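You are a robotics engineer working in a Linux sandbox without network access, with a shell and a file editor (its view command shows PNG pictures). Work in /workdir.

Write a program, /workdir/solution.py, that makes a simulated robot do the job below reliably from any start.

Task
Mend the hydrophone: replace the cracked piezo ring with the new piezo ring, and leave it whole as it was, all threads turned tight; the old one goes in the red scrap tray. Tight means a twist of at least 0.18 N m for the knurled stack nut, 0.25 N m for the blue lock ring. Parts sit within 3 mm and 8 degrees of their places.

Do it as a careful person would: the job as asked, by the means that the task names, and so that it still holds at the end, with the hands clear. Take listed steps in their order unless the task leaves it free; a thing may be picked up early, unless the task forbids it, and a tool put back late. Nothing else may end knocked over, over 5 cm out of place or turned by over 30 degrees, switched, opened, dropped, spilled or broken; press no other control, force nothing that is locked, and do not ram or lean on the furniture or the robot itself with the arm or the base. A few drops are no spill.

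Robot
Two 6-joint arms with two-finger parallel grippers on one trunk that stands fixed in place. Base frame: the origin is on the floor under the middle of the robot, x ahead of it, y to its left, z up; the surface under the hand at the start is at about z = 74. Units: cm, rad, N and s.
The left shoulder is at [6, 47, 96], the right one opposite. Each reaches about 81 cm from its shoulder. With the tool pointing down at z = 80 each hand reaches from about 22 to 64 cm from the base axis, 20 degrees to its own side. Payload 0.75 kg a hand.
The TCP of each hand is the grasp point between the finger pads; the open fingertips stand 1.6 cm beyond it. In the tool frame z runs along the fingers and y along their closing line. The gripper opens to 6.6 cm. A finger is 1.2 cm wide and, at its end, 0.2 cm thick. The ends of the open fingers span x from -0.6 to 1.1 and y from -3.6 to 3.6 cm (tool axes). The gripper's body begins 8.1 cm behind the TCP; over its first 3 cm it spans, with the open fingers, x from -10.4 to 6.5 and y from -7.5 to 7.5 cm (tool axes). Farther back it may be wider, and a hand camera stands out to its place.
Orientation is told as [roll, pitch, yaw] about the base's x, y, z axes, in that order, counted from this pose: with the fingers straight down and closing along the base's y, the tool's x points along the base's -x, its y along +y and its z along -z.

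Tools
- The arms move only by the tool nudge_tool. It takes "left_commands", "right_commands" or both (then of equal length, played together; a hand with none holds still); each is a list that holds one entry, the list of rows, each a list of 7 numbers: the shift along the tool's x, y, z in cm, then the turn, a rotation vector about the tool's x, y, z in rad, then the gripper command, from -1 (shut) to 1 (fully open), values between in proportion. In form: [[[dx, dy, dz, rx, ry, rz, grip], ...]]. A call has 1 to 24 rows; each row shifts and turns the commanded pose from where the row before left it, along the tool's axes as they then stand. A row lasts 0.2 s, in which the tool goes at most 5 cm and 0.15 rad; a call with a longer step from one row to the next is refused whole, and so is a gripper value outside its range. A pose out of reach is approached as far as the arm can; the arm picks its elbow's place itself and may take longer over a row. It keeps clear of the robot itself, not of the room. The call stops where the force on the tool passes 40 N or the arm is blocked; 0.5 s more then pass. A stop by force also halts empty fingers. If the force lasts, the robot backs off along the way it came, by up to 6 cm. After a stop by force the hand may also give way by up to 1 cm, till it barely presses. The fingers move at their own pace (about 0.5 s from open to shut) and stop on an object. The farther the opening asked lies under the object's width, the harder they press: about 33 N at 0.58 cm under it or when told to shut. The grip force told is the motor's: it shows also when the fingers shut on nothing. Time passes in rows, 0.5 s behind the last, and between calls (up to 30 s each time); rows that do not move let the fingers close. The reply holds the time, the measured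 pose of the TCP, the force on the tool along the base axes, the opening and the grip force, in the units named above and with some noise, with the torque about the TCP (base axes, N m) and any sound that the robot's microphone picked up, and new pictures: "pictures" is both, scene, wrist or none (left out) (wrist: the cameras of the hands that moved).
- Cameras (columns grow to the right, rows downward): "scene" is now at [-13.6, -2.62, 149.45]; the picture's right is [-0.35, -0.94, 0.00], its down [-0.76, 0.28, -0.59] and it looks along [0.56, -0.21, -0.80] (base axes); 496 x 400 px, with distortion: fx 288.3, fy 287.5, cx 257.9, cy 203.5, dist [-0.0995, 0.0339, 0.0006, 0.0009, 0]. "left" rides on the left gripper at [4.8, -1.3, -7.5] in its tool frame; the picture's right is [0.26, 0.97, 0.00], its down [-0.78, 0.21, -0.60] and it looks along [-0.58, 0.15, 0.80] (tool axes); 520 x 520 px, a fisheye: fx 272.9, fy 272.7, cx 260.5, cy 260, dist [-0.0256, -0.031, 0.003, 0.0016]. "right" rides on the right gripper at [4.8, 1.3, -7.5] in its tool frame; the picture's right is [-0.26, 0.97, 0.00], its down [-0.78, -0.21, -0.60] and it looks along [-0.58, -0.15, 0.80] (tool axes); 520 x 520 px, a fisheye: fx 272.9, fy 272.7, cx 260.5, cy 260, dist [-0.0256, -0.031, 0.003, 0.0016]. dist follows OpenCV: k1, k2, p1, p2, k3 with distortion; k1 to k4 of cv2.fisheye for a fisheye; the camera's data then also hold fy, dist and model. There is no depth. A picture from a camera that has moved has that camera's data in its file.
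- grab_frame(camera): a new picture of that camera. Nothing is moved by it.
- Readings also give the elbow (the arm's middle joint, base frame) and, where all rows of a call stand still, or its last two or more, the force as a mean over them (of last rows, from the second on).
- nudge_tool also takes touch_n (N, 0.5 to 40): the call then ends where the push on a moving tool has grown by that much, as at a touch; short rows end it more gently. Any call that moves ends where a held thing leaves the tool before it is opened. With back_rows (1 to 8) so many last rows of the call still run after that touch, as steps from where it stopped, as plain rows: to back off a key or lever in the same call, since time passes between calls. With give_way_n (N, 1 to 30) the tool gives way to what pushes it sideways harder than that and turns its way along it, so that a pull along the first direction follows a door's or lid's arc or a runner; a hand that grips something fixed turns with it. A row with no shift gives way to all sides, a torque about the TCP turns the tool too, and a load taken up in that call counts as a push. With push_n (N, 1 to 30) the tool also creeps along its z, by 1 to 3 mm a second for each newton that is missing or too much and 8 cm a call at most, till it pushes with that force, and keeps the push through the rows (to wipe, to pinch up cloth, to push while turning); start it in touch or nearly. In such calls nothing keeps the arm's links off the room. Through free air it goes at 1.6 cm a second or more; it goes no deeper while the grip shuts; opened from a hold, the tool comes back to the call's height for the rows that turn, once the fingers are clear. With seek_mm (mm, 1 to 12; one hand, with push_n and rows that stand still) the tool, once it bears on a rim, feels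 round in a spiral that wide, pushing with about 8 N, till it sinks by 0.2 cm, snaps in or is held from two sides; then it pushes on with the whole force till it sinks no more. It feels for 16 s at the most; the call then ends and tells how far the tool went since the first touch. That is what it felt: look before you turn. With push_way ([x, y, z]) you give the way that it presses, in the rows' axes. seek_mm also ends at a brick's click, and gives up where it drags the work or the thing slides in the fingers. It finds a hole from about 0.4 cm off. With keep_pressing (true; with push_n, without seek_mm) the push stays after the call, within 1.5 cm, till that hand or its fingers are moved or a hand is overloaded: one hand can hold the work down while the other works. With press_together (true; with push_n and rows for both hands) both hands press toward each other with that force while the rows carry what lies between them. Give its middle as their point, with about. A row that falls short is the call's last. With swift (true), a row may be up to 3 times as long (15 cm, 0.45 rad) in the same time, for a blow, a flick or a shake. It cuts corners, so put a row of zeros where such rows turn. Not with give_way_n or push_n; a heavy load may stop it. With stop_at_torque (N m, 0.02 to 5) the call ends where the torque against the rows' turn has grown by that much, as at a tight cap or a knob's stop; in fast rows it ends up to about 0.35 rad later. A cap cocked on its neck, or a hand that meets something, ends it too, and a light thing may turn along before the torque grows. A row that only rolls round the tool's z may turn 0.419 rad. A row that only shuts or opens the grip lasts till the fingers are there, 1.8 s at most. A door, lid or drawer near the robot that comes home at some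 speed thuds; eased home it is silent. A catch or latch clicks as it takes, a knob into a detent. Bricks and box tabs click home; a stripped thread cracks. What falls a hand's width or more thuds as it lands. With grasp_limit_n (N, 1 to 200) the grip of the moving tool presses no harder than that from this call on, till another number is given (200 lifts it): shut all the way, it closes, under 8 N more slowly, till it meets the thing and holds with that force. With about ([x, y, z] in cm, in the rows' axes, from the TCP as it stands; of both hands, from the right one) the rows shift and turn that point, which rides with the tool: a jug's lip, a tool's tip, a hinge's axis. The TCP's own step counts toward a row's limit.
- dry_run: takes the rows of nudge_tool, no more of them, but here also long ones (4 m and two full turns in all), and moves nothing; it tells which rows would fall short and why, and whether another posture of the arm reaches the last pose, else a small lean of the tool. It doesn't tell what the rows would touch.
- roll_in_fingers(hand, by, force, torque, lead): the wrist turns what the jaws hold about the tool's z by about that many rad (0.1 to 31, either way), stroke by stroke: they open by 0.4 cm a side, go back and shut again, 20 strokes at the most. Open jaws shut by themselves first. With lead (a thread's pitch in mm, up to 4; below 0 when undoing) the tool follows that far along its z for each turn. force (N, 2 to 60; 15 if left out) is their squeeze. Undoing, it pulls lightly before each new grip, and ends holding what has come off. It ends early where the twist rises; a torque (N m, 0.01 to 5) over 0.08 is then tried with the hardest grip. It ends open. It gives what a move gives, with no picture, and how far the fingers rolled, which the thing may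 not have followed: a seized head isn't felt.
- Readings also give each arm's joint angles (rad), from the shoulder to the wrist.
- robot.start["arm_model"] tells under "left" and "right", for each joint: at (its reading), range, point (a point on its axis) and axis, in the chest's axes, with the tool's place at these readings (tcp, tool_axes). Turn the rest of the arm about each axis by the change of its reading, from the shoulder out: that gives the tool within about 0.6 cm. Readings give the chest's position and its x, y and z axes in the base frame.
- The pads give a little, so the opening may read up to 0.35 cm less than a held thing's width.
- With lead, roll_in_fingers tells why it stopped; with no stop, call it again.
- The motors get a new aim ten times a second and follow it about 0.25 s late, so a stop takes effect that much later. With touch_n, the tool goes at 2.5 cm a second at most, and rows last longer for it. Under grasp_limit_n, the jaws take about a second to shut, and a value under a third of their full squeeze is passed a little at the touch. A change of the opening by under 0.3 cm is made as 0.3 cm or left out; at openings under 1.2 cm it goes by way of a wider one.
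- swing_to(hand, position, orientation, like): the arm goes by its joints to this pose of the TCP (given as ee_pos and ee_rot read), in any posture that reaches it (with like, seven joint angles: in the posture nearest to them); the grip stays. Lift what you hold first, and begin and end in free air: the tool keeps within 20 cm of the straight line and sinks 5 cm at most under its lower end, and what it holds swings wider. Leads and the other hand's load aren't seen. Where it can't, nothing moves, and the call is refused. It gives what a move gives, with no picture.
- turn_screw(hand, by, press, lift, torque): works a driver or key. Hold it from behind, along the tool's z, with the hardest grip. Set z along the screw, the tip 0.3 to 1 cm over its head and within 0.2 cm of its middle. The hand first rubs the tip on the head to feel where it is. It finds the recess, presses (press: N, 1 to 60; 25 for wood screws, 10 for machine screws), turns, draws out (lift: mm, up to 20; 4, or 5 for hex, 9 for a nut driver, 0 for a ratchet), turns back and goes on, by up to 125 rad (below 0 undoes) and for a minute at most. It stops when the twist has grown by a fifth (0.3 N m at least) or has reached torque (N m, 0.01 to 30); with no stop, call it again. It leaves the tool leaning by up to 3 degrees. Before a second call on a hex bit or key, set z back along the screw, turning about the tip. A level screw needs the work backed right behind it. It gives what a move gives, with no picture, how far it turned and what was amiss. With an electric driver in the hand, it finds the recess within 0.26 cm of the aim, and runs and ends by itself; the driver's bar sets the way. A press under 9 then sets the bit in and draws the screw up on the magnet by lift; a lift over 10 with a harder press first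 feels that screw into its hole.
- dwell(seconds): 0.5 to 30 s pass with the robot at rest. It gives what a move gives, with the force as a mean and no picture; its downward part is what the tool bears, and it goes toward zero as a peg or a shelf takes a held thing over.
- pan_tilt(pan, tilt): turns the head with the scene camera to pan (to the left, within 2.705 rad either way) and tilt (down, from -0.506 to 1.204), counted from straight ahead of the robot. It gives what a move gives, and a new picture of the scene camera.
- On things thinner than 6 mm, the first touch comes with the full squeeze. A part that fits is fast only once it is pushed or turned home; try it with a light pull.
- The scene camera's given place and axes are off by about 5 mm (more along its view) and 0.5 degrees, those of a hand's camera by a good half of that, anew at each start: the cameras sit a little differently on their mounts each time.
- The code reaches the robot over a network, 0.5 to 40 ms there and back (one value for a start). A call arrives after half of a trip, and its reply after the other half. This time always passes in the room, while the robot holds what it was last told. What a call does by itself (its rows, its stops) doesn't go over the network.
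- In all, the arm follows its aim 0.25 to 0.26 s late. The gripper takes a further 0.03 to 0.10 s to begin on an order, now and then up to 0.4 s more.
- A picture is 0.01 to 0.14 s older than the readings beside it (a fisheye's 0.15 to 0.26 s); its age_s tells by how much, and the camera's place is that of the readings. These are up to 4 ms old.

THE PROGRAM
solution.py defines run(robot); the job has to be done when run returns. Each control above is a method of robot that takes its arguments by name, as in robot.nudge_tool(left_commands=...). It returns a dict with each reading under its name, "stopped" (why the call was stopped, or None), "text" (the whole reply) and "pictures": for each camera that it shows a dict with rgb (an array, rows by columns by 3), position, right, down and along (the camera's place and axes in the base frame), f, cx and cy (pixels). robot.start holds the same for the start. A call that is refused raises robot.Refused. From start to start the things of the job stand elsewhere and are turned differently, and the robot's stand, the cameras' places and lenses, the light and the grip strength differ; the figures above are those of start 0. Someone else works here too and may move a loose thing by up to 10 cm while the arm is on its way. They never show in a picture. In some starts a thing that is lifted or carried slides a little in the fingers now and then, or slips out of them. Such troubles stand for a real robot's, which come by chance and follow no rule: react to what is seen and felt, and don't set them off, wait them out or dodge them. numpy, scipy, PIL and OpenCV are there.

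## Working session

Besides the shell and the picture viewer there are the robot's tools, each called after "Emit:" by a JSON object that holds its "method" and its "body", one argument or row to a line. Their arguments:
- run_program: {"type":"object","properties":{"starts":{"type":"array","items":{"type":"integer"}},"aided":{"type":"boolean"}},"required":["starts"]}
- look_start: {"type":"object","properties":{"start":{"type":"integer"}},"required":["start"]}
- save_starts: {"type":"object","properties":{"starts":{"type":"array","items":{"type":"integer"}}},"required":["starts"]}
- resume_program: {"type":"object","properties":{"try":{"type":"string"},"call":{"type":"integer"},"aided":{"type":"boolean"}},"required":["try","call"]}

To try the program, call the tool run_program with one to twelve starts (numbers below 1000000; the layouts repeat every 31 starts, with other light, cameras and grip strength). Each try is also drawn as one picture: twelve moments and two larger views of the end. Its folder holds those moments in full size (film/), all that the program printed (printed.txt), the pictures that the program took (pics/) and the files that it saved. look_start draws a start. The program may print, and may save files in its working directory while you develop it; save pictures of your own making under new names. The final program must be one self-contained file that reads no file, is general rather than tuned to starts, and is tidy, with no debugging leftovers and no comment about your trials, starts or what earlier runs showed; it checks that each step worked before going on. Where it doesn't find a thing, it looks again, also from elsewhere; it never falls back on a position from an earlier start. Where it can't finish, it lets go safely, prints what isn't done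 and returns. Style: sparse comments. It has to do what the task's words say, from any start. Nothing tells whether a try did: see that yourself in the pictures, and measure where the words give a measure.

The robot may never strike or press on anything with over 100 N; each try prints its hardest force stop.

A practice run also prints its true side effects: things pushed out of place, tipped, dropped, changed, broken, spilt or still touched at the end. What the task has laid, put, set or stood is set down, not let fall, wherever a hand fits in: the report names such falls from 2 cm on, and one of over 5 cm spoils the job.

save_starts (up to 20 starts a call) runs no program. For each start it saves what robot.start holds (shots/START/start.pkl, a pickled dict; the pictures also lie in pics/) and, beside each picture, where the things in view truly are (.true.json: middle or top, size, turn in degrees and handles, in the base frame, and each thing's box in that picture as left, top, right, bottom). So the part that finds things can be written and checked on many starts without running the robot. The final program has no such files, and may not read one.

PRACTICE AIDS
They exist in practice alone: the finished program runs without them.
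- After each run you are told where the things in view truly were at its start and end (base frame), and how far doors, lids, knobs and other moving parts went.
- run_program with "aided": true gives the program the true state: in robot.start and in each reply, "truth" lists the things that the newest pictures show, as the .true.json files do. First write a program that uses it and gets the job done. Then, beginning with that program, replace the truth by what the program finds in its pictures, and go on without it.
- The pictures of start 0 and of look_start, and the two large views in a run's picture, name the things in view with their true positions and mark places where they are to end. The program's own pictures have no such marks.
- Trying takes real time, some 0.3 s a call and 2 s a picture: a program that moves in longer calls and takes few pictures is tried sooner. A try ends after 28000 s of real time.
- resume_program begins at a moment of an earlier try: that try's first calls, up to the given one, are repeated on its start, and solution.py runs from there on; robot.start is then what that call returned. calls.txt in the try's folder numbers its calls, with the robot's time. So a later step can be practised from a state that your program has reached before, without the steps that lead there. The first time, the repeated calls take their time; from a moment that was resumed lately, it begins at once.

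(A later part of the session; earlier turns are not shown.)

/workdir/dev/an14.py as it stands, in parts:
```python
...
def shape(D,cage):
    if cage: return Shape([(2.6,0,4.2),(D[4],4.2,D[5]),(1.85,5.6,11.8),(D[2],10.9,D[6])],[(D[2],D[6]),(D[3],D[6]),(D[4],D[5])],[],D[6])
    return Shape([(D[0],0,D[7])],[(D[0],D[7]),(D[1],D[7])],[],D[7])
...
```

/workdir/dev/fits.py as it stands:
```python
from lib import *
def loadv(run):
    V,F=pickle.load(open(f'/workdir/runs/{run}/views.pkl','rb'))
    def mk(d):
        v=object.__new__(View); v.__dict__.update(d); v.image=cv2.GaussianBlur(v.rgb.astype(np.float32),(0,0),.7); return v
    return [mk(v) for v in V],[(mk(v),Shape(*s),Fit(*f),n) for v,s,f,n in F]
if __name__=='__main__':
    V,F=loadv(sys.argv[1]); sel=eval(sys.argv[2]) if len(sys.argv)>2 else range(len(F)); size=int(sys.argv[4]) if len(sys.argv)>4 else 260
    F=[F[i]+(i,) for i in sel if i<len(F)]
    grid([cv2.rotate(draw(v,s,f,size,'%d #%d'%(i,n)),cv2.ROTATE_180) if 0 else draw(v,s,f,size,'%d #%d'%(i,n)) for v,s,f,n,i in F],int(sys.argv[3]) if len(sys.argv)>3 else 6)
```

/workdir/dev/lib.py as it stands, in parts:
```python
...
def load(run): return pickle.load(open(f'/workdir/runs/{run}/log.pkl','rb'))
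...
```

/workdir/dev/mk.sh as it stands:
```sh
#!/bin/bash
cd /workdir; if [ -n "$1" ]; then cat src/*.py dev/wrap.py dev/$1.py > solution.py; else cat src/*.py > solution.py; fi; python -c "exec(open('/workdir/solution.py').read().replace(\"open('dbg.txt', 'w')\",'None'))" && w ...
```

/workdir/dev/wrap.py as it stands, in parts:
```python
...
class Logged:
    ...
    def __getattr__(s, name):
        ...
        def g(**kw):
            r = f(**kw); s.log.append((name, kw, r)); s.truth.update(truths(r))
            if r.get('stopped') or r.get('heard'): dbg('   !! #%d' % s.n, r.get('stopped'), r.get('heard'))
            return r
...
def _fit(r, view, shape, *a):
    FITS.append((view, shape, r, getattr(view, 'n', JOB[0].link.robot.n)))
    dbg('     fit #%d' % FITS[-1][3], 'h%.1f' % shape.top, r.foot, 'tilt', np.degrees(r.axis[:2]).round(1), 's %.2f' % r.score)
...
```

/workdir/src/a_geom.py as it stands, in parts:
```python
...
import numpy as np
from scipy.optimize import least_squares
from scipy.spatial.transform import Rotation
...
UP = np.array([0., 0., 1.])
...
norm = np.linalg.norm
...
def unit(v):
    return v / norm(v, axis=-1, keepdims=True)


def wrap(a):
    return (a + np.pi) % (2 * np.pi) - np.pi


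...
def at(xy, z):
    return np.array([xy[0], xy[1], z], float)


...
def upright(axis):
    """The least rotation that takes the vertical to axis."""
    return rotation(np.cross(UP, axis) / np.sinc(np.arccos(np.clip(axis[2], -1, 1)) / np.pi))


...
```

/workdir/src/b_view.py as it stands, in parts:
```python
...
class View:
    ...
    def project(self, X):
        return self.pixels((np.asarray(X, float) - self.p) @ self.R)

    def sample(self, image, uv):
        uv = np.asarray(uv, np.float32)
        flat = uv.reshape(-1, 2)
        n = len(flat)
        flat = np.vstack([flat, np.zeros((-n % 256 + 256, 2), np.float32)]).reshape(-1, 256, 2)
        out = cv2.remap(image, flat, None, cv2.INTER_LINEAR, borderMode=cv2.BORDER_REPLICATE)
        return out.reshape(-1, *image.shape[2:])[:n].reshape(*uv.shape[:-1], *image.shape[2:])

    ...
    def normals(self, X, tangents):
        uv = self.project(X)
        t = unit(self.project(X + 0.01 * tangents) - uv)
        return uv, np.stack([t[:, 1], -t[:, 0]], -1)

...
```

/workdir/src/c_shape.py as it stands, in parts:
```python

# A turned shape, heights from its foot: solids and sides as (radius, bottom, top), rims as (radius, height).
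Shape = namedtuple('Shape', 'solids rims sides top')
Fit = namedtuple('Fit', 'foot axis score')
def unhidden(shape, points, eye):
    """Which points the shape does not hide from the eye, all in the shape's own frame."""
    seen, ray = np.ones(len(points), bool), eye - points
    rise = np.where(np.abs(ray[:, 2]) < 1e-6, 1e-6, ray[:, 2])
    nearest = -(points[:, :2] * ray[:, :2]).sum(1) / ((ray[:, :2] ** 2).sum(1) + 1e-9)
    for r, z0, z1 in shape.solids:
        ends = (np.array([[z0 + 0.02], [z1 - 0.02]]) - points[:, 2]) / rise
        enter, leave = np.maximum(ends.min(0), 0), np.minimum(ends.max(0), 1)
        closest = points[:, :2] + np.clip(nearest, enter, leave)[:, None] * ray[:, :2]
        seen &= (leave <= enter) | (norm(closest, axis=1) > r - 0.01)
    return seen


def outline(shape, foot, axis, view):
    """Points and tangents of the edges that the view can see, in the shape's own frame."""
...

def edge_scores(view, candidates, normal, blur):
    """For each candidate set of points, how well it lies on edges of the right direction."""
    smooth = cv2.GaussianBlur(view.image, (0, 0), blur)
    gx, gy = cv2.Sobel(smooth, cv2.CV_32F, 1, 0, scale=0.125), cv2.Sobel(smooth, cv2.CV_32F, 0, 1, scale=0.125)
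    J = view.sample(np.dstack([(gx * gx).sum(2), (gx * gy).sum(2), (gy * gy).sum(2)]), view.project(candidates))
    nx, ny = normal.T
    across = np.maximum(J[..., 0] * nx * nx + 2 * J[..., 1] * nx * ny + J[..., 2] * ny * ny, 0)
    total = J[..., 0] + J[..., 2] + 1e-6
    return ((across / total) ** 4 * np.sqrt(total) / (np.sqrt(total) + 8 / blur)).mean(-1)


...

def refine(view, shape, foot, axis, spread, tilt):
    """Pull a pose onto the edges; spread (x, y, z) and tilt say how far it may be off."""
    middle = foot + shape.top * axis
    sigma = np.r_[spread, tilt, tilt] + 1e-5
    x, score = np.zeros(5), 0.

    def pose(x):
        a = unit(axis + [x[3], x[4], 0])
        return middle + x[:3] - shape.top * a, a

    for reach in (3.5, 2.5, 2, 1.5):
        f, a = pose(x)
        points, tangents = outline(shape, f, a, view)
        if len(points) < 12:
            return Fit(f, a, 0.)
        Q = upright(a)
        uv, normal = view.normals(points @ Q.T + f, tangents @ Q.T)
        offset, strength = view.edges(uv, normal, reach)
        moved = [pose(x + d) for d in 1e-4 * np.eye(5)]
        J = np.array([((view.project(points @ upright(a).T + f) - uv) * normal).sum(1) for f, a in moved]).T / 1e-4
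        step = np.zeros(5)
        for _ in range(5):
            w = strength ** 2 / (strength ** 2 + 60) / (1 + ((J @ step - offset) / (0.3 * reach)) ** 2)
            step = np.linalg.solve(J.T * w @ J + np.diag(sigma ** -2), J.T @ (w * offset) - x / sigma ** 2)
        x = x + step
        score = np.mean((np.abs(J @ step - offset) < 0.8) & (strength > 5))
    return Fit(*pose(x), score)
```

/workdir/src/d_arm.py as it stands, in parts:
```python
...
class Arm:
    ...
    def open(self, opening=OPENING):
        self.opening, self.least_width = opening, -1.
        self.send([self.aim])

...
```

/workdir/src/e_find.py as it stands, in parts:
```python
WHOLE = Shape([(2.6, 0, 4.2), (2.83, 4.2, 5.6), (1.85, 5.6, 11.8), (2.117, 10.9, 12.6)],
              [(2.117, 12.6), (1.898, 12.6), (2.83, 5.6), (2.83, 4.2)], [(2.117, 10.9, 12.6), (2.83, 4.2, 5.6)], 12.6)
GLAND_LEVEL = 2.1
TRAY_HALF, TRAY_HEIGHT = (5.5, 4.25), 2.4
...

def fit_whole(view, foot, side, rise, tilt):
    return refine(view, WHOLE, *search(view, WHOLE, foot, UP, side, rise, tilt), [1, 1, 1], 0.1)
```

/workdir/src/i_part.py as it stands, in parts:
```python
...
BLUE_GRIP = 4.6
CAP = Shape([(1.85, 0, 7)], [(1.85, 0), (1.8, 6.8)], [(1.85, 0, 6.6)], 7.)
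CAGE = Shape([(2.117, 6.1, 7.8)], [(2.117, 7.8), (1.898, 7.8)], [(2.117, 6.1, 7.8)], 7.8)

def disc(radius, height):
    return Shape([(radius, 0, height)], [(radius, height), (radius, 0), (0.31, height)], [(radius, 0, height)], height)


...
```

View /tmp/a.png

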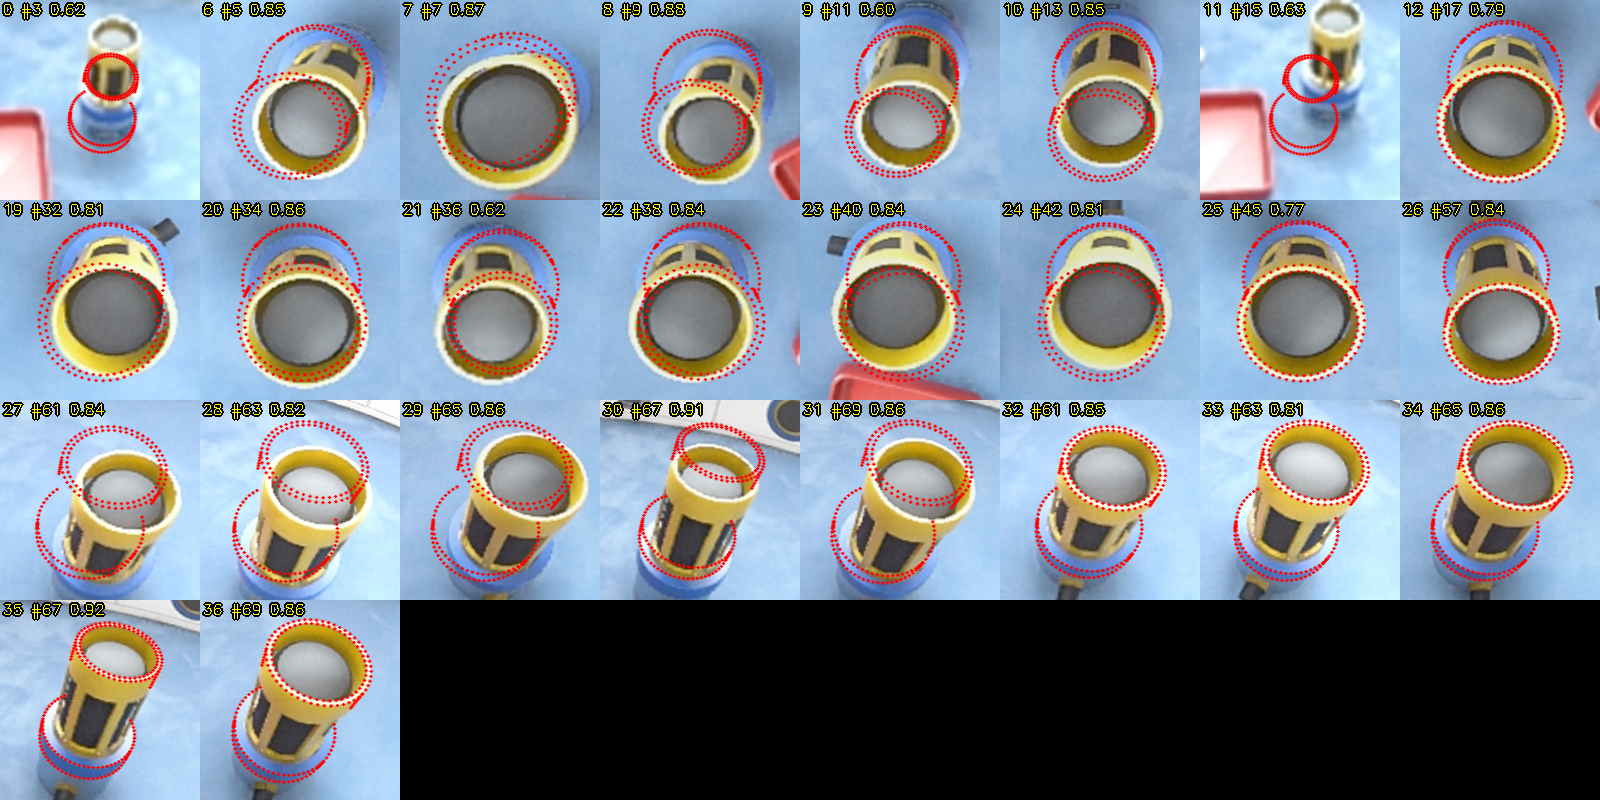

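```bash
cd /workdir; cat > dev/t4.py <<'E'
from fits import *
V,F=loadv('030_start1')
G=[]
for v in V:
    c=at((44.47,-7.13),74) if v.n<20 else at((43.59,-9.35),74) if v.n<50 else at((42.9,-9.2),74) if v.n<60 else at((42.55,-9.76),74)
    best=max((refine(v,WHOLE,c+[dx,dy,0],UP,[1,1,1],.1) for dx in np.arange(-.6,.7,.2) for dy in np.arange(-.6,.7,.2)),key=lambda f:f.score); G.append((v,best))
print([round(f.score,2) for v,f in G])
rs=np.arange(1.4,3.0,.02); zs=np.arange(3.5,12.8,.05); M=np.zeros((len(zs),len(rs))); N=M.copy()
a=np.arange(48)*np.pi/24
for v,f in G:
    Q=upright(f.axis); P=np.stack(np.broadcast_arrays(rs[None,:,None]*np.cos(a),rs[None,:,None]*np.sin(a),zs[:,None,None]),-1).reshape(-1,3); T=np.tile(np.c_[-np.sin(a),np.cos(a),0*a],(len(P)//48,1))
    uv,n=v.normals(P@Q.T+f.foot,T@Q.T); g=norm(v.sample(v.image,uv+n*.7)-v.sample(v.image,uv-n*.7),axis=1); M+=np.sqrt(g).reshape(len(zs),len(rs),48).mean(2)
M/=len(G); pk=(M==cv2.dilate(M,np.ones((7,5))))
for i,j in sorted(zip(*np.nonzero(pk)),key=lambda k:-M[k])[:10]: print('r %.2f z %.2f  %.2f'%(rs[j],zs[i],M[i,j]))
pickle.dump([(v.n,tuple(f)) for v,f in G],open('/tmp/G.pkl','wb'))
E
python dev/t4.py; python - <<'E'
import pickle
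L=pickle.load(open('/workdir/runs/030_start1/log.pkl','rb'))
print([(i,len(next((v[0] for k,v in kw.items() if 'commands' in k),[])),round(r['t']-L[i-1][2]['t'],1)) for i,(n,kw,r) in enumerate(L) if i])
E
ls -la --time-style=full-iso runs/030_start1/pics | awk '{print $7,$9}' | grep png | sed -n '1,30p' | cut -c1-10,19- | paste - - - -
```

```text
[np.float64(0.81), np.float64(0.94), np.float64(0.88), np.float64(0.87), np.float64(0.86), np.float64(0.79), np.float64(0.8), np.float64(0.86), np.float64(0.85), np.float64(0.86), np.float64(0.87), np.float64(0.78), np.float64(0.77), np.float64(0.85), np.float64(0.85), np.float64(0.81), np.float64(0.86), np.float64(0.92), np.float64(0.87)]
r 1.90 z 12.60  11.47
r 2.12 z 12.60  7.98
r 1.74 z 11.50  7.57
r 1.52 z 11.70  7.03
r 2.22 z 12.00  6.84
r 2.10 z 10.65  6.48
r 2.24 z 5.75  5.68
r 2.24 z 7.15  5.08
r 1.94 z 6.25  5.05
r 2.20 z 8.25  4.98
[(1, 13, 3.2), (2, 9, 2.3), (3, 0, 1.0), (4, 15, 4.4), (5, 1, 0.7), (6, 13, 3.1), (7, 1, 0.7), (8, 9, 2.4), (9, 1, 0.7), (10, 12, 2.9), (11, 1, 0.8), (12, 9, 2.3), (13, 1, 0.7), (14, 14, 6.0), (15, 0, 1.0), (16, 14, 4.1), (17, 1, 0.7), (18, 8, 2.5), (19, 4, 1.3), (20, 4, 1.3), (21, 6, 1.8), (22, 4, 1.3), (23, 4, 1.3), (24, 1, 1.4), (25, 6, 1.7), (26, 7, 2.0), (27, 1, 0.7), (28, 1, 1.3), (29, 7, 1.9), (30, 13, 3.4), (31, 13, 3.1), (32, 1, 0.7), (33, 15, 3.5), (34, 1, 0.8), (35, 11, 2.7), (36, 1, 0.7), (37, 7, 2.0), (38, 1, 0.7), (39, 15, 3.5), (40, 1, 0.7), (41, 15, 3.6), (42, 1, 0.7), (43, 19, 6.8), (44, 18, 4.1), (45, 1, 0.8), (46, 8, 2.3), (47, 4, 1.4), (48, 6, 1.7), (49, 1, 1.4), (50, 16, 3.7), (51, 15, 3.5), (52, 1, 0.8), (53, 1, 1.3), (54, 7, 1.9), (55, 13, 3.2), (56, 12, 2.9), (57, 1, 0.7), (58, 14, 3.5), (59, 22, 5.0), (60, 21, 4.7), (61, 1, 0.7), (62, 6, 1.7), (63, 1, 0.8), (64, 9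, 2.3), (65, 1, 0.7), (66, 11, 2.8), (67, 1, 0.7), (68, 6, 1.7), (69, 1, 0.7), (70, 20, 6.5), (71, 19, 4.3)]
00:00:00.0 000_left.png	00:00:00.0 000_right.png	00:00:00.0 000_scene.png	00:00:00.0 004_scene.png
00:00:00.0 006_right.png	00:00:00.0 009_right.png	00:00:00.0 012_right.png	00:00:00.0 014_right.png
00:00:00.0 017_right.png	00:00:00.0 020_scene.png	00:00:00.0 022_right.png	00:00:00.0 041_right.png
00:00:00.0 044_right.png	00:00:00.0 046_right.png	00:00:00.0 049_right.png	00:00:00.0 051_right.png
00:00:00.0 054_right.png	00:00:00.0 058_right.png	00:00:00.0 074_right.png	00:00:00.0 079_left.png
00:00:00.0 082_left.png	00:00:00.0 084_left.png	00:00:00.0 086_left.png	00:00:00.0 089_left.png
```

```bash
cd /workdir; python - <<'E'
c=open('src/c_shape.py').read()
c=c.replace("# A turned shape, heights from its foot: solids and sides as (radius, bottom, top), rims as (radius, height).","# A turned shape, heights from its foot: solids (radius, bore, bottom, top), rims (radius, height) and\n# sides (radius, bottom, top).")
c=c.replace("for r, z0, z1 in shape.solids:","for r, bore, z0, z1 in shape.solids:")
c=c.replace('''        closest = points[:, :2] + np.clip(nearest, enter, leave)[:, None] * ray[:, :2]
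        seen &= (leave <= enter) | (norm(closest, axis=1) > r - 0.01)
''','''        first, closest, last = (norm(points[:, :2] + s[:, None] * ray[:, :2], axis=1)
                                for s in (enter, np.clip(nearest, enter, leave), leave))
        seen &= (leave <= enter) | (closest > r - 0.01) | (np.maximum(first, last) < bore)
''')
open('src/c_shape.py','w').write(c)
e=open('src/e_find.py').read()
e=e.replace(e[e.index('WHOLE = '):e.index('GLAND_LEVEL =')],'''WHOLE = Shape([(2.6, 0, 0, 4.2), (2.83, 0, 4.2, 5.6), (2.1, 0, 5.6, 10.7), (1.75, 0, 10.7, 11.5), (2.117, 1.9, 10.7, 12.6)],
              [(2.117, 12.6), (1.898, 12.6), (1.75, 11.5), (2.83, 5.6), (2.83, 4.2)],
              [(2.117, 10.7, 12.6), (2.83, 4.2, 5.6)], 12.6)
''')
open('src/e_find.py','w').write(e)
p=open('src/i_part.py').read()
p=p.replace("CAP = Shape([(1.85, 0, 7)], [(1.85, 0), (1.8, 6.8)], [(1.85, 0, 6.6)], 7.)","CAP = Shape([(1.8, 0, 0, 6.7)], [(1.8, 0), (1.76, 6.7), (1.52, 6.95)], [(1.8, 0, 6.6)], 7.)")
p=p.replace("Shape([(2.117, 6.1, 7.8)], [(2.117, 7.8), (1.898, 7.8)], [(2.117, 6.1, 7.8)], 7.8)","Shape([(2.117, 1.9, 5.9, 7.8)], [(2.117, 7.8), (1.898, 7.8)], [(2.117, 5.9, 7.8)], 7.8)")
p=p.replace("return Shape([(radius, 0, height)], [(radius, height), (radius, 0), (0.31, height)], [(radius, 0, height)], height)","rims = [(radius, height), (radius, 0), (0.31, height)]\n    return Shape([(radius, 0.31, 0, height)], rims, [(radius, 0, height)], height)")
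open('src/i_part.py','w').write(p)
w=open('dev/wrap.py').read()
w=w.replace("FITS.append((view,","FITS.append((copy(view),").replace("r = f(**kw); s.log","t0 = time.time(); r = f(**kw); r['wall'] = time.time() - t0; s.log")
open('dev/wrap.py','w').write(w)
E
cat > dev/t5.py <<'E'
from fits import *
import time
V,F=loadv('030_start1'); G=dict(pickle.load(open('/tmp/G.pkl','rb'))); rng=np.random.default_rng(0)
for args,sp in (((3,1.2,.14),1),((.8,.4,.04),.3)):
    o=[];t=time.time()
    for v in V:
        g=Fit(*G[v.n]); row=[]
        for k in range(4):
            f=fit_whole(v,g.foot+rng.normal(size=3)*[sp,sp,.5*sp],*args); e=norm(f.foot+12.6*f.axis-g.foot-12.6*g.axis); row.append('%.2f/%.2f'%(e,f.score) if e>.15 else '.')
        o.append('%d(%.2f):'%(v.n,refine(v,WHOLE,g.foot,g.axis,[1,1,1],.1).score)+' '.join(row))
    print(*o,'%.2fs'%((time.time()-t)/4/len(V)))
E
python dev/t5.py
```

```text
5(0.77):0.31/0.69 1.07/0.54 0.30/0.69 0.30/0.67 7(0.79):. . 0.18/0.71 . 9(0.84):1.45/0.65 1.47/0.63 1.51/0.62 1.51/0.64 11(0.80):. 1.19/0.56 1.33/0.57 1.07/0.59 13(0.81):. 1.05/0.56 1.02/0.58 0.73/0.67 17(0.77):0.85/0.57 0.87/0.53 0.87/0.52 . 32(0.76):. . . . 34(0.84):0.91/0.57 0.28/0.63 0.94/0.55 . 36(0.79):3.00/0.67 1.65/0.58 1.59/0.62 1.78/0.58 38(0.81):0.88/0.54 1.08/0.54 0.28/0.63 0.88/0.55 40(0.83):. . . 0.60/0.63 42(0.80):0.30/0.57 . . . 45(0.75):. 0.56/0.61 . 0.84/0.52 57(0.80):. . . . 61(0.81):. . . 2.07/0.54 63(0.78):1.44/0.57 . 0.99/0.51 1.46/0.57 65(0.85):. . . 0.98/0.57 67(0.90):. . . . 69(0.84):0.87/0.52 . . . 0.27s
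5(0.77):. . . . 7(0.79):. . . . 9(0.84):. . 1.19/0.67 . 11(0.80):1.04/0.60 1.01/0.55 1.06/0.61 . 13(0.81):. . . 0.67/0.66 17(0.77):. . . . 32(0.76):. 0.27/0.54 . . 34(0.84):. . . . 36(0.79):1.45/0.60 1.46/0.62 . 1.47/0.62 38(0.81):. . . . 40(0.83):. . . . 42(0.80):. . . . 45(0.75):. . . . 57(0.80):. . . . 61(0.81):. . . . 63(0.78):. . . . 65(0.85):. . . . 67(0.90):. . . . 69(0.84):. . . . 0.09s
```

```bash
cd /workdir; python - <<'E'
c=open('src/c_shape.py').read()
old=c[c.index('def edge_scores'):c.index('def refine')]
new='''def edge_scorer(view, blur):
    """A function that tells how well sets of points lie on edges of the right direction."""
    smooth = cv2.GaussianBlur(view.image, (0, 0), blur)
    gx, gy = cv2.Sobel(smooth, cv2.CV_32F, 1, 0, scale=0.125), cv2.Sobel(smooth, cv2.CV_32F, 0, 1, scale=0.125)
    tensor = np.dstack([(gx * gx).sum(2), (gx * gy).sum(2), (gy * gy).sum(2)])

    def score(points, normal):
        J, (nx, ny) = view.sample(tensor, view.project(points)), normal.T
        across = np.maximum(J[..., 0] * nx * nx + 2 * J[..., 1] * nx * ny + J[..., 2] * ny * ny, 0)
        total = J[..., 0] + J[..., 2] + 1e-6
        return ((across / total) ** 8 * np.sqrt(total) / (np.sqrt(total) + 12 / blur)).mean(-1)
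    return score


def search(view, shape, foot, side, rise, tilt, count=10):
    """The likeliest poses on a grid: shifted by up to side and rise, then tilted about the top."""
    points, tangents = outline(shape, foot, UP, view)
    high = np.flatnonzero(points[:, 2] > (shape.top - 2 if tilt else -1))
    if len(high) < 12:
        return []
    top, normal = foot + shape.top * UP, view.normals(points + foot, tangents)[1]
    pixel = norm(top - view.p) / view.f[0]
    step = max(1.2 * pixel, side / 36)
    span = np.arange(-np.ceil(side / step), np.ceil(side / step) + 1) * step
    ray = (top - view.p) / max(view.p[2] - top[2], 0.3 * norm(top - view.p))
    depths = np.linspace(-rise, rise, 1 + 2 * int(np.ceil(rise / 0.4)))
    shifts = np.stack(np.meshgrid(span, span, [0.], indexing='ij'), -1) + depths[:, None] * ray
    high, score = high[::1 + len(high) // 70], edge_scorer(view, 0.5 * step / pixel)
    merit = np.array([score(points[high] + foot + row[..., None, :], normal[high]) for row in shifts])
    merit -= 0.02 * (norm(shifts[..., :2], axis=-1) / side) ** 2
    peaks = merit == maximum_filter(merit, 3)
    span = np.linspace(-tilt, tilt, 1 + 2 * int(tilt / 0.015))
    axes = unit(np.array([[x, y, 1] for x in span for y in span]))
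    leaning = np.array([(points - shape.top * UP) @ upright(axis).T for axis in axes])
    poses = []
    for shift in shifts[peaks][np.argsort(-merit[peaks])[:count]]:
        axis = axes[np.argmax(score(leaning + top + shift, normal))]
        poses.append((top + shift - shape.top * axis, axis))
    return poses


'''
c=c.replace(old,new)
c=c.rstrip()+'''


def locate(view, shape, foot, side, rise=0.4, tilt=0.):
    """The best fit of a shape that stands about upright near foot."""
    fits = [refine(view, shape, *pose, [0.5, 0.5, 0.1 + rise / 2], 0.02 + tilt / 2)
            for pose in search(view, shape, foot, side, rise, tilt)]
    return max(fits, key=lambda fit: fit.score, default=Fit(foot, UP, 0.))
'''
open('src/c_shape.py','w').write(c)
a=open('src/a_geom.py').read().replace("from scipy.optimize","from scipy.ndimage import maximum_filter\nfrom scipy.optimize"); open('src/a_geom.py','w').write(a)
e=open('src/e_find.py').read(); e=e[:e.index('def fit_whole')].rstrip()+'\n'; open('src/e_find.py','w').write(e)
E
sed -i 's/fit_whole(v,/locate(v,WHOLE,/' dev/t5.py; python dev/t5.py
```

```text
5(0.77):0.16/0.63 0.29/0.69 0.29/0.68 0.99/0.62 7(0.79):0.18/0.70 . 0.17/0.71 . 9(0.84):1.46/0.65 1.43/0.65 . . 11(0.80):. 1.31/0.58 1.10/0.59 . 13(0.81):. . 0.95/0.52 . 17(0.77):. . . . 32(0.76):. . . . 34(0.84):0.22/0.63 . . . 36(0.79):0.31/0.69 0.28/0.71 0.32/0.68 0.31/0.67 38(0.81):. . . . 40(0.83):. . . . 42(0.80):0.19/0.61 . . . 45(0.75):. . . . 57(0.80):. . . . 61(0.81):. . . 1.23/0.59 63(0.78):. . . . 65(0.85):. . . . 67(0.90):. . . . 69(0.84):. . . . 0.32s
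5(0.77):. . . . 7(0.79):. . . . 9(0.84):. . 0.72/0.59 . 11(0.80):. . 0.97/0.59 . 13(0.81):. . 0.36/0.60 0.40/0.58 17(0.77):. . . . 32(0.76):. 0.24/0.56 . . 34(0.84):. . . . 36(0.79):. . . . 38(0.81):. . . . 40(0.83):. . . . 42(0.80):. . . . 45(0.75):. . . . 57(0.80):. . . . 61(0.81):. . . . 63(0.78):. . . . 65(0.85):. . . . 67(0.90):. . . . 69(0.84):. . . . 0.06s
```

```bash
cd /workdir && ls -la src dev && wc -l src/* dev/*.py && cat dev/mk.sh
```

```text
dev:
total 260
drwxr-xr-x 2 agent agent 4096 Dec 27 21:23 .
drwxr-xr-x 9 agent agent 4096 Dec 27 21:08 ..
-rw-r--r-- 1 agent agent 1179 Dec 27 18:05 an1.py
-rw-r--r-- 1 agent agent 2840 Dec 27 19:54 an10.py
-rw-r--r-- 1 agent agent  357 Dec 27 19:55 an11.py
-rw-r--r-- 1 agent agent  696 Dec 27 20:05 an12.py
-rw-r--r-- 1 agent agent 3101 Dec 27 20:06 an13.py
-rw-r--r-- 1 agent agent 4378 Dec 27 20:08 an14.py
-rw-r--r-- 1 agent agent  458 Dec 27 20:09 an15.py
-rw-r--r-- 1 agent agent  921 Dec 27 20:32 an16.py
-rw-r--r-- 1 agent agent  290 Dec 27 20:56 an17.py
-rw-r--r-- 1 agent agent  931 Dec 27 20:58 an18.py
-rw-r--r-- 1 agent agent  555 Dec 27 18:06 an2.py
-rw-r--r-- 1 agent agent 2297 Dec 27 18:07 an3.py
-rw-r--r-- 1 agent agent 1036 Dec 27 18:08 an4.py
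-rw-r--r-- 1 agent agent 2163 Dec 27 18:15 an5.py
-rw-r--r-- 1 agent agent 1431 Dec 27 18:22 an6.py
-rw-r--r-- 1 agent agent 1197 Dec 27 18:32 an7.py
-rw-r--r-- 1 agent agent 1062 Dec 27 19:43 an8.py
-rw-r--r-- 1 agent agent  391 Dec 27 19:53 an9.py
-rw-r--r-- 1 agent agent 4431 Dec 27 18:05 ba.py
-rw-r--r-- 1 agent agent 5879 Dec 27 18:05 base.py
-rwxr-xr-x 1 agent agent  204 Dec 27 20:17 d.sh
-rw-r--r-- 1 agent agent 1071 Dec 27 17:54 e1.py
-rw-r--r-- 1 agent agent  733 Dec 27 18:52 e10.py
-rw-r--r-- 1 agent agent  570 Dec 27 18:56 e11.py
-rw-r--r-- 1 agent agent  823 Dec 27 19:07 e12.py
-rw-r--r-- 1 agent agent  562 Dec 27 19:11 e13.py
-rw-r--r-- 1 agent agent  919 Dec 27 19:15 e14.py
-rw-r--r-- 1 agent agent  669 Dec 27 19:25 e15.py
-rw-r--r-- 1 agent agent 1019 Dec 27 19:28 e16.py
-rw-r--r-- 1 agent agent  877 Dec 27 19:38 e17.py
-rw-r--r-- 1 agent agent 2029 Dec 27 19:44 e18.py
-rw-r--r-- 1 agent agent 1068 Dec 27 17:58 e2.py
-rw-r--r-- 1 agent agent  680 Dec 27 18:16 e3.py
-rw-r--r-- 1 agent agent  366 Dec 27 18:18 e4.py
-rw-r--r-- 1 agent agent  519 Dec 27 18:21 e5.py
-rw-r--r-- 1 agent agent 1073 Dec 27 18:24 e6.py
-rw-r--r-- 1 agent agent  933 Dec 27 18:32 e7.py
-rw-r--r-- 1 agent agent  678 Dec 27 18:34 e8.py
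-rw-r--r-- 1 agent agent  466 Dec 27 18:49 e9.py
-rw-r--r-- 1 agent agent 1867 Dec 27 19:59 f1.py
-rw-r--r-- 1 agent agent 1566 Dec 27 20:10 f2.py
-rw-r--r-- 1 agent agent  855 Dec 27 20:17 f3.py
-rw-r--r-- 1 agent agent 1357 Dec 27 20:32 f4.py
-rw-r--r-- 1 agent agent 2379 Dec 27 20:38 f5.py
-rw-r--r-- 1 agent agent  697 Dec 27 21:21 fits.py
-rw-r--r-- 1 agent agent  573 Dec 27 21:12 g1.py
-rw-r--r-- 1 agent agent 3734 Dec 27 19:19 hack.py
-rw-r--r-- 1 agent agent  660 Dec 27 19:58 lay.py
-rw-r--r-- 1 agent agent  810 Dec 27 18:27 lg.py
-rw-r--r-- 1 agent agent 2283 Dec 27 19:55 lib.py
-rwxr-xr-x 1 agent agent  249 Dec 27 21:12 mk.sh
-rw-r--r-- 1 agent agent  819 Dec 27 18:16 pics.py
-rw-r--r-- 1 agent agent 1032 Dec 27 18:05 plot.py
-rw-r--r-- 1 agent agent  860 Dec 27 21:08 t1.py
-rw-r--r-- 1 agent agent  808 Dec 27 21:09 t2.py
-rw-r--r-- 1 agent agent 1713 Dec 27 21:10 t3.py
-rw-r--r-- 1 agent agent 1117 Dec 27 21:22 t4.py
-rw-r--r-- 1 agent agent  603 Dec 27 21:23 t5.py
-rw-r--r-- 1 agent agent 5427 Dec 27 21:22 wrap.py

src:
total 84
drwxr-xr-x 2 agent agent  4096 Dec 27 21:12 .
drwxr-xr-x 9 agent agent  4096 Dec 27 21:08 ..
-rw-r--r-- 1 agent agent  3639 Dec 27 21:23 a_geom.py
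-rw-r--r-- 1 agent agent  5376 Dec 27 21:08 b_view.py
-rw-r--r-- 1 agent agent  5948 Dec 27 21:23 c_shape.py
-rw-r--r-- 1 agent agent  8211 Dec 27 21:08 d_arm.py
-rw-r--r-- 1 agent agent  4825 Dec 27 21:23 e_find.py
-rw-r--r-- 1 agent agent  3013 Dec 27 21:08 f_calib.py
-rw-r--r-- 1 agent agent  2445 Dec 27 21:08 g_room.py
-rw-r--r-- 1 agent agent  5665 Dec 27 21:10 h_plan.py
-rw-r--r-- 1 agent agent  1763 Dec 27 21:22 i_part.py
-rw-r--r-- 1 agent agent 13798 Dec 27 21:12 j_job.py
   117 src/a_geom.py
   107 src/b_view.py
   118 src/c_shape.py
   197 src/d_arm.py
    92 src/e_find.py
    61 src/f_calib.py
    51 src/g_room.py
   104 src/h_plan.py
    41 src/i_part.py
   315 src/j_job.py
    28 dev/an1.py
    45 dev/an10.py
     7 dev/an11.py
    13 dev/an12.py
    52 dev/an13.py
    65 dev/an14.py
    10 dev/an15.py
    18 dev/an16.py
     6 dev/an17.py
    19 dev/an18.py
    10 dev/an2.py
    38 dev/an3.py
    19 dev/an4.py
    37 dev/an5.py
    24 dev/an6.py
    23 dev/an7.py
    18 dev/an8.py
     7 dev/an9.py
    80 dev/ba.py
   112 dev/base.py
    19 dev/e1.py
    14 dev/e10.py
    12 dev/e11.py
    17 dev/e12.py
    13 dev/e13.py
    15 dev/e14.py
    13 dev/e15.py
    18 dev/e16.py
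    15 dev/e17.py
    37 dev/e18.py
    21 dev/e2.py
    12 dev/e3.py
    10 dev/e4.py
    12 dev/e5.py
    19 dev/e6.py
    19 dev/e7.py
    12 dev/e8.py
    10 dev/e9.py
    32 dev/f1.py
    25 dev/f2.py
    16 dev/f3.py
    19 dev/f4.py
    30 dev/f5.py
    10 dev/fits.py
     9 dev/g1.py
    61 dev/hack.py
    11 dev/lay.py
    11 dev/lg.py
    30 dev/lib.py
    15 dev/pics.py
    16 dev/plot.py
    12 dev/t1.py
    11 dev/t2.py
    27 dev/t3.py
    15 dev/t4.py
    11 dev/t5.py
    87 dev/wrap.py
  2570 total
#!/bin/bash
cd /workdir; if [ -n "$1" ]; then cat src/*.py dev/wrap.py dev/$1.py > solution.py; else cat src/*.py > solution.py; fi; python -c "exec(open('/workdir/solution.py').read().replace(\"open('dbg.txt', 'w')\",'None'))" && wc -l solution.py
```

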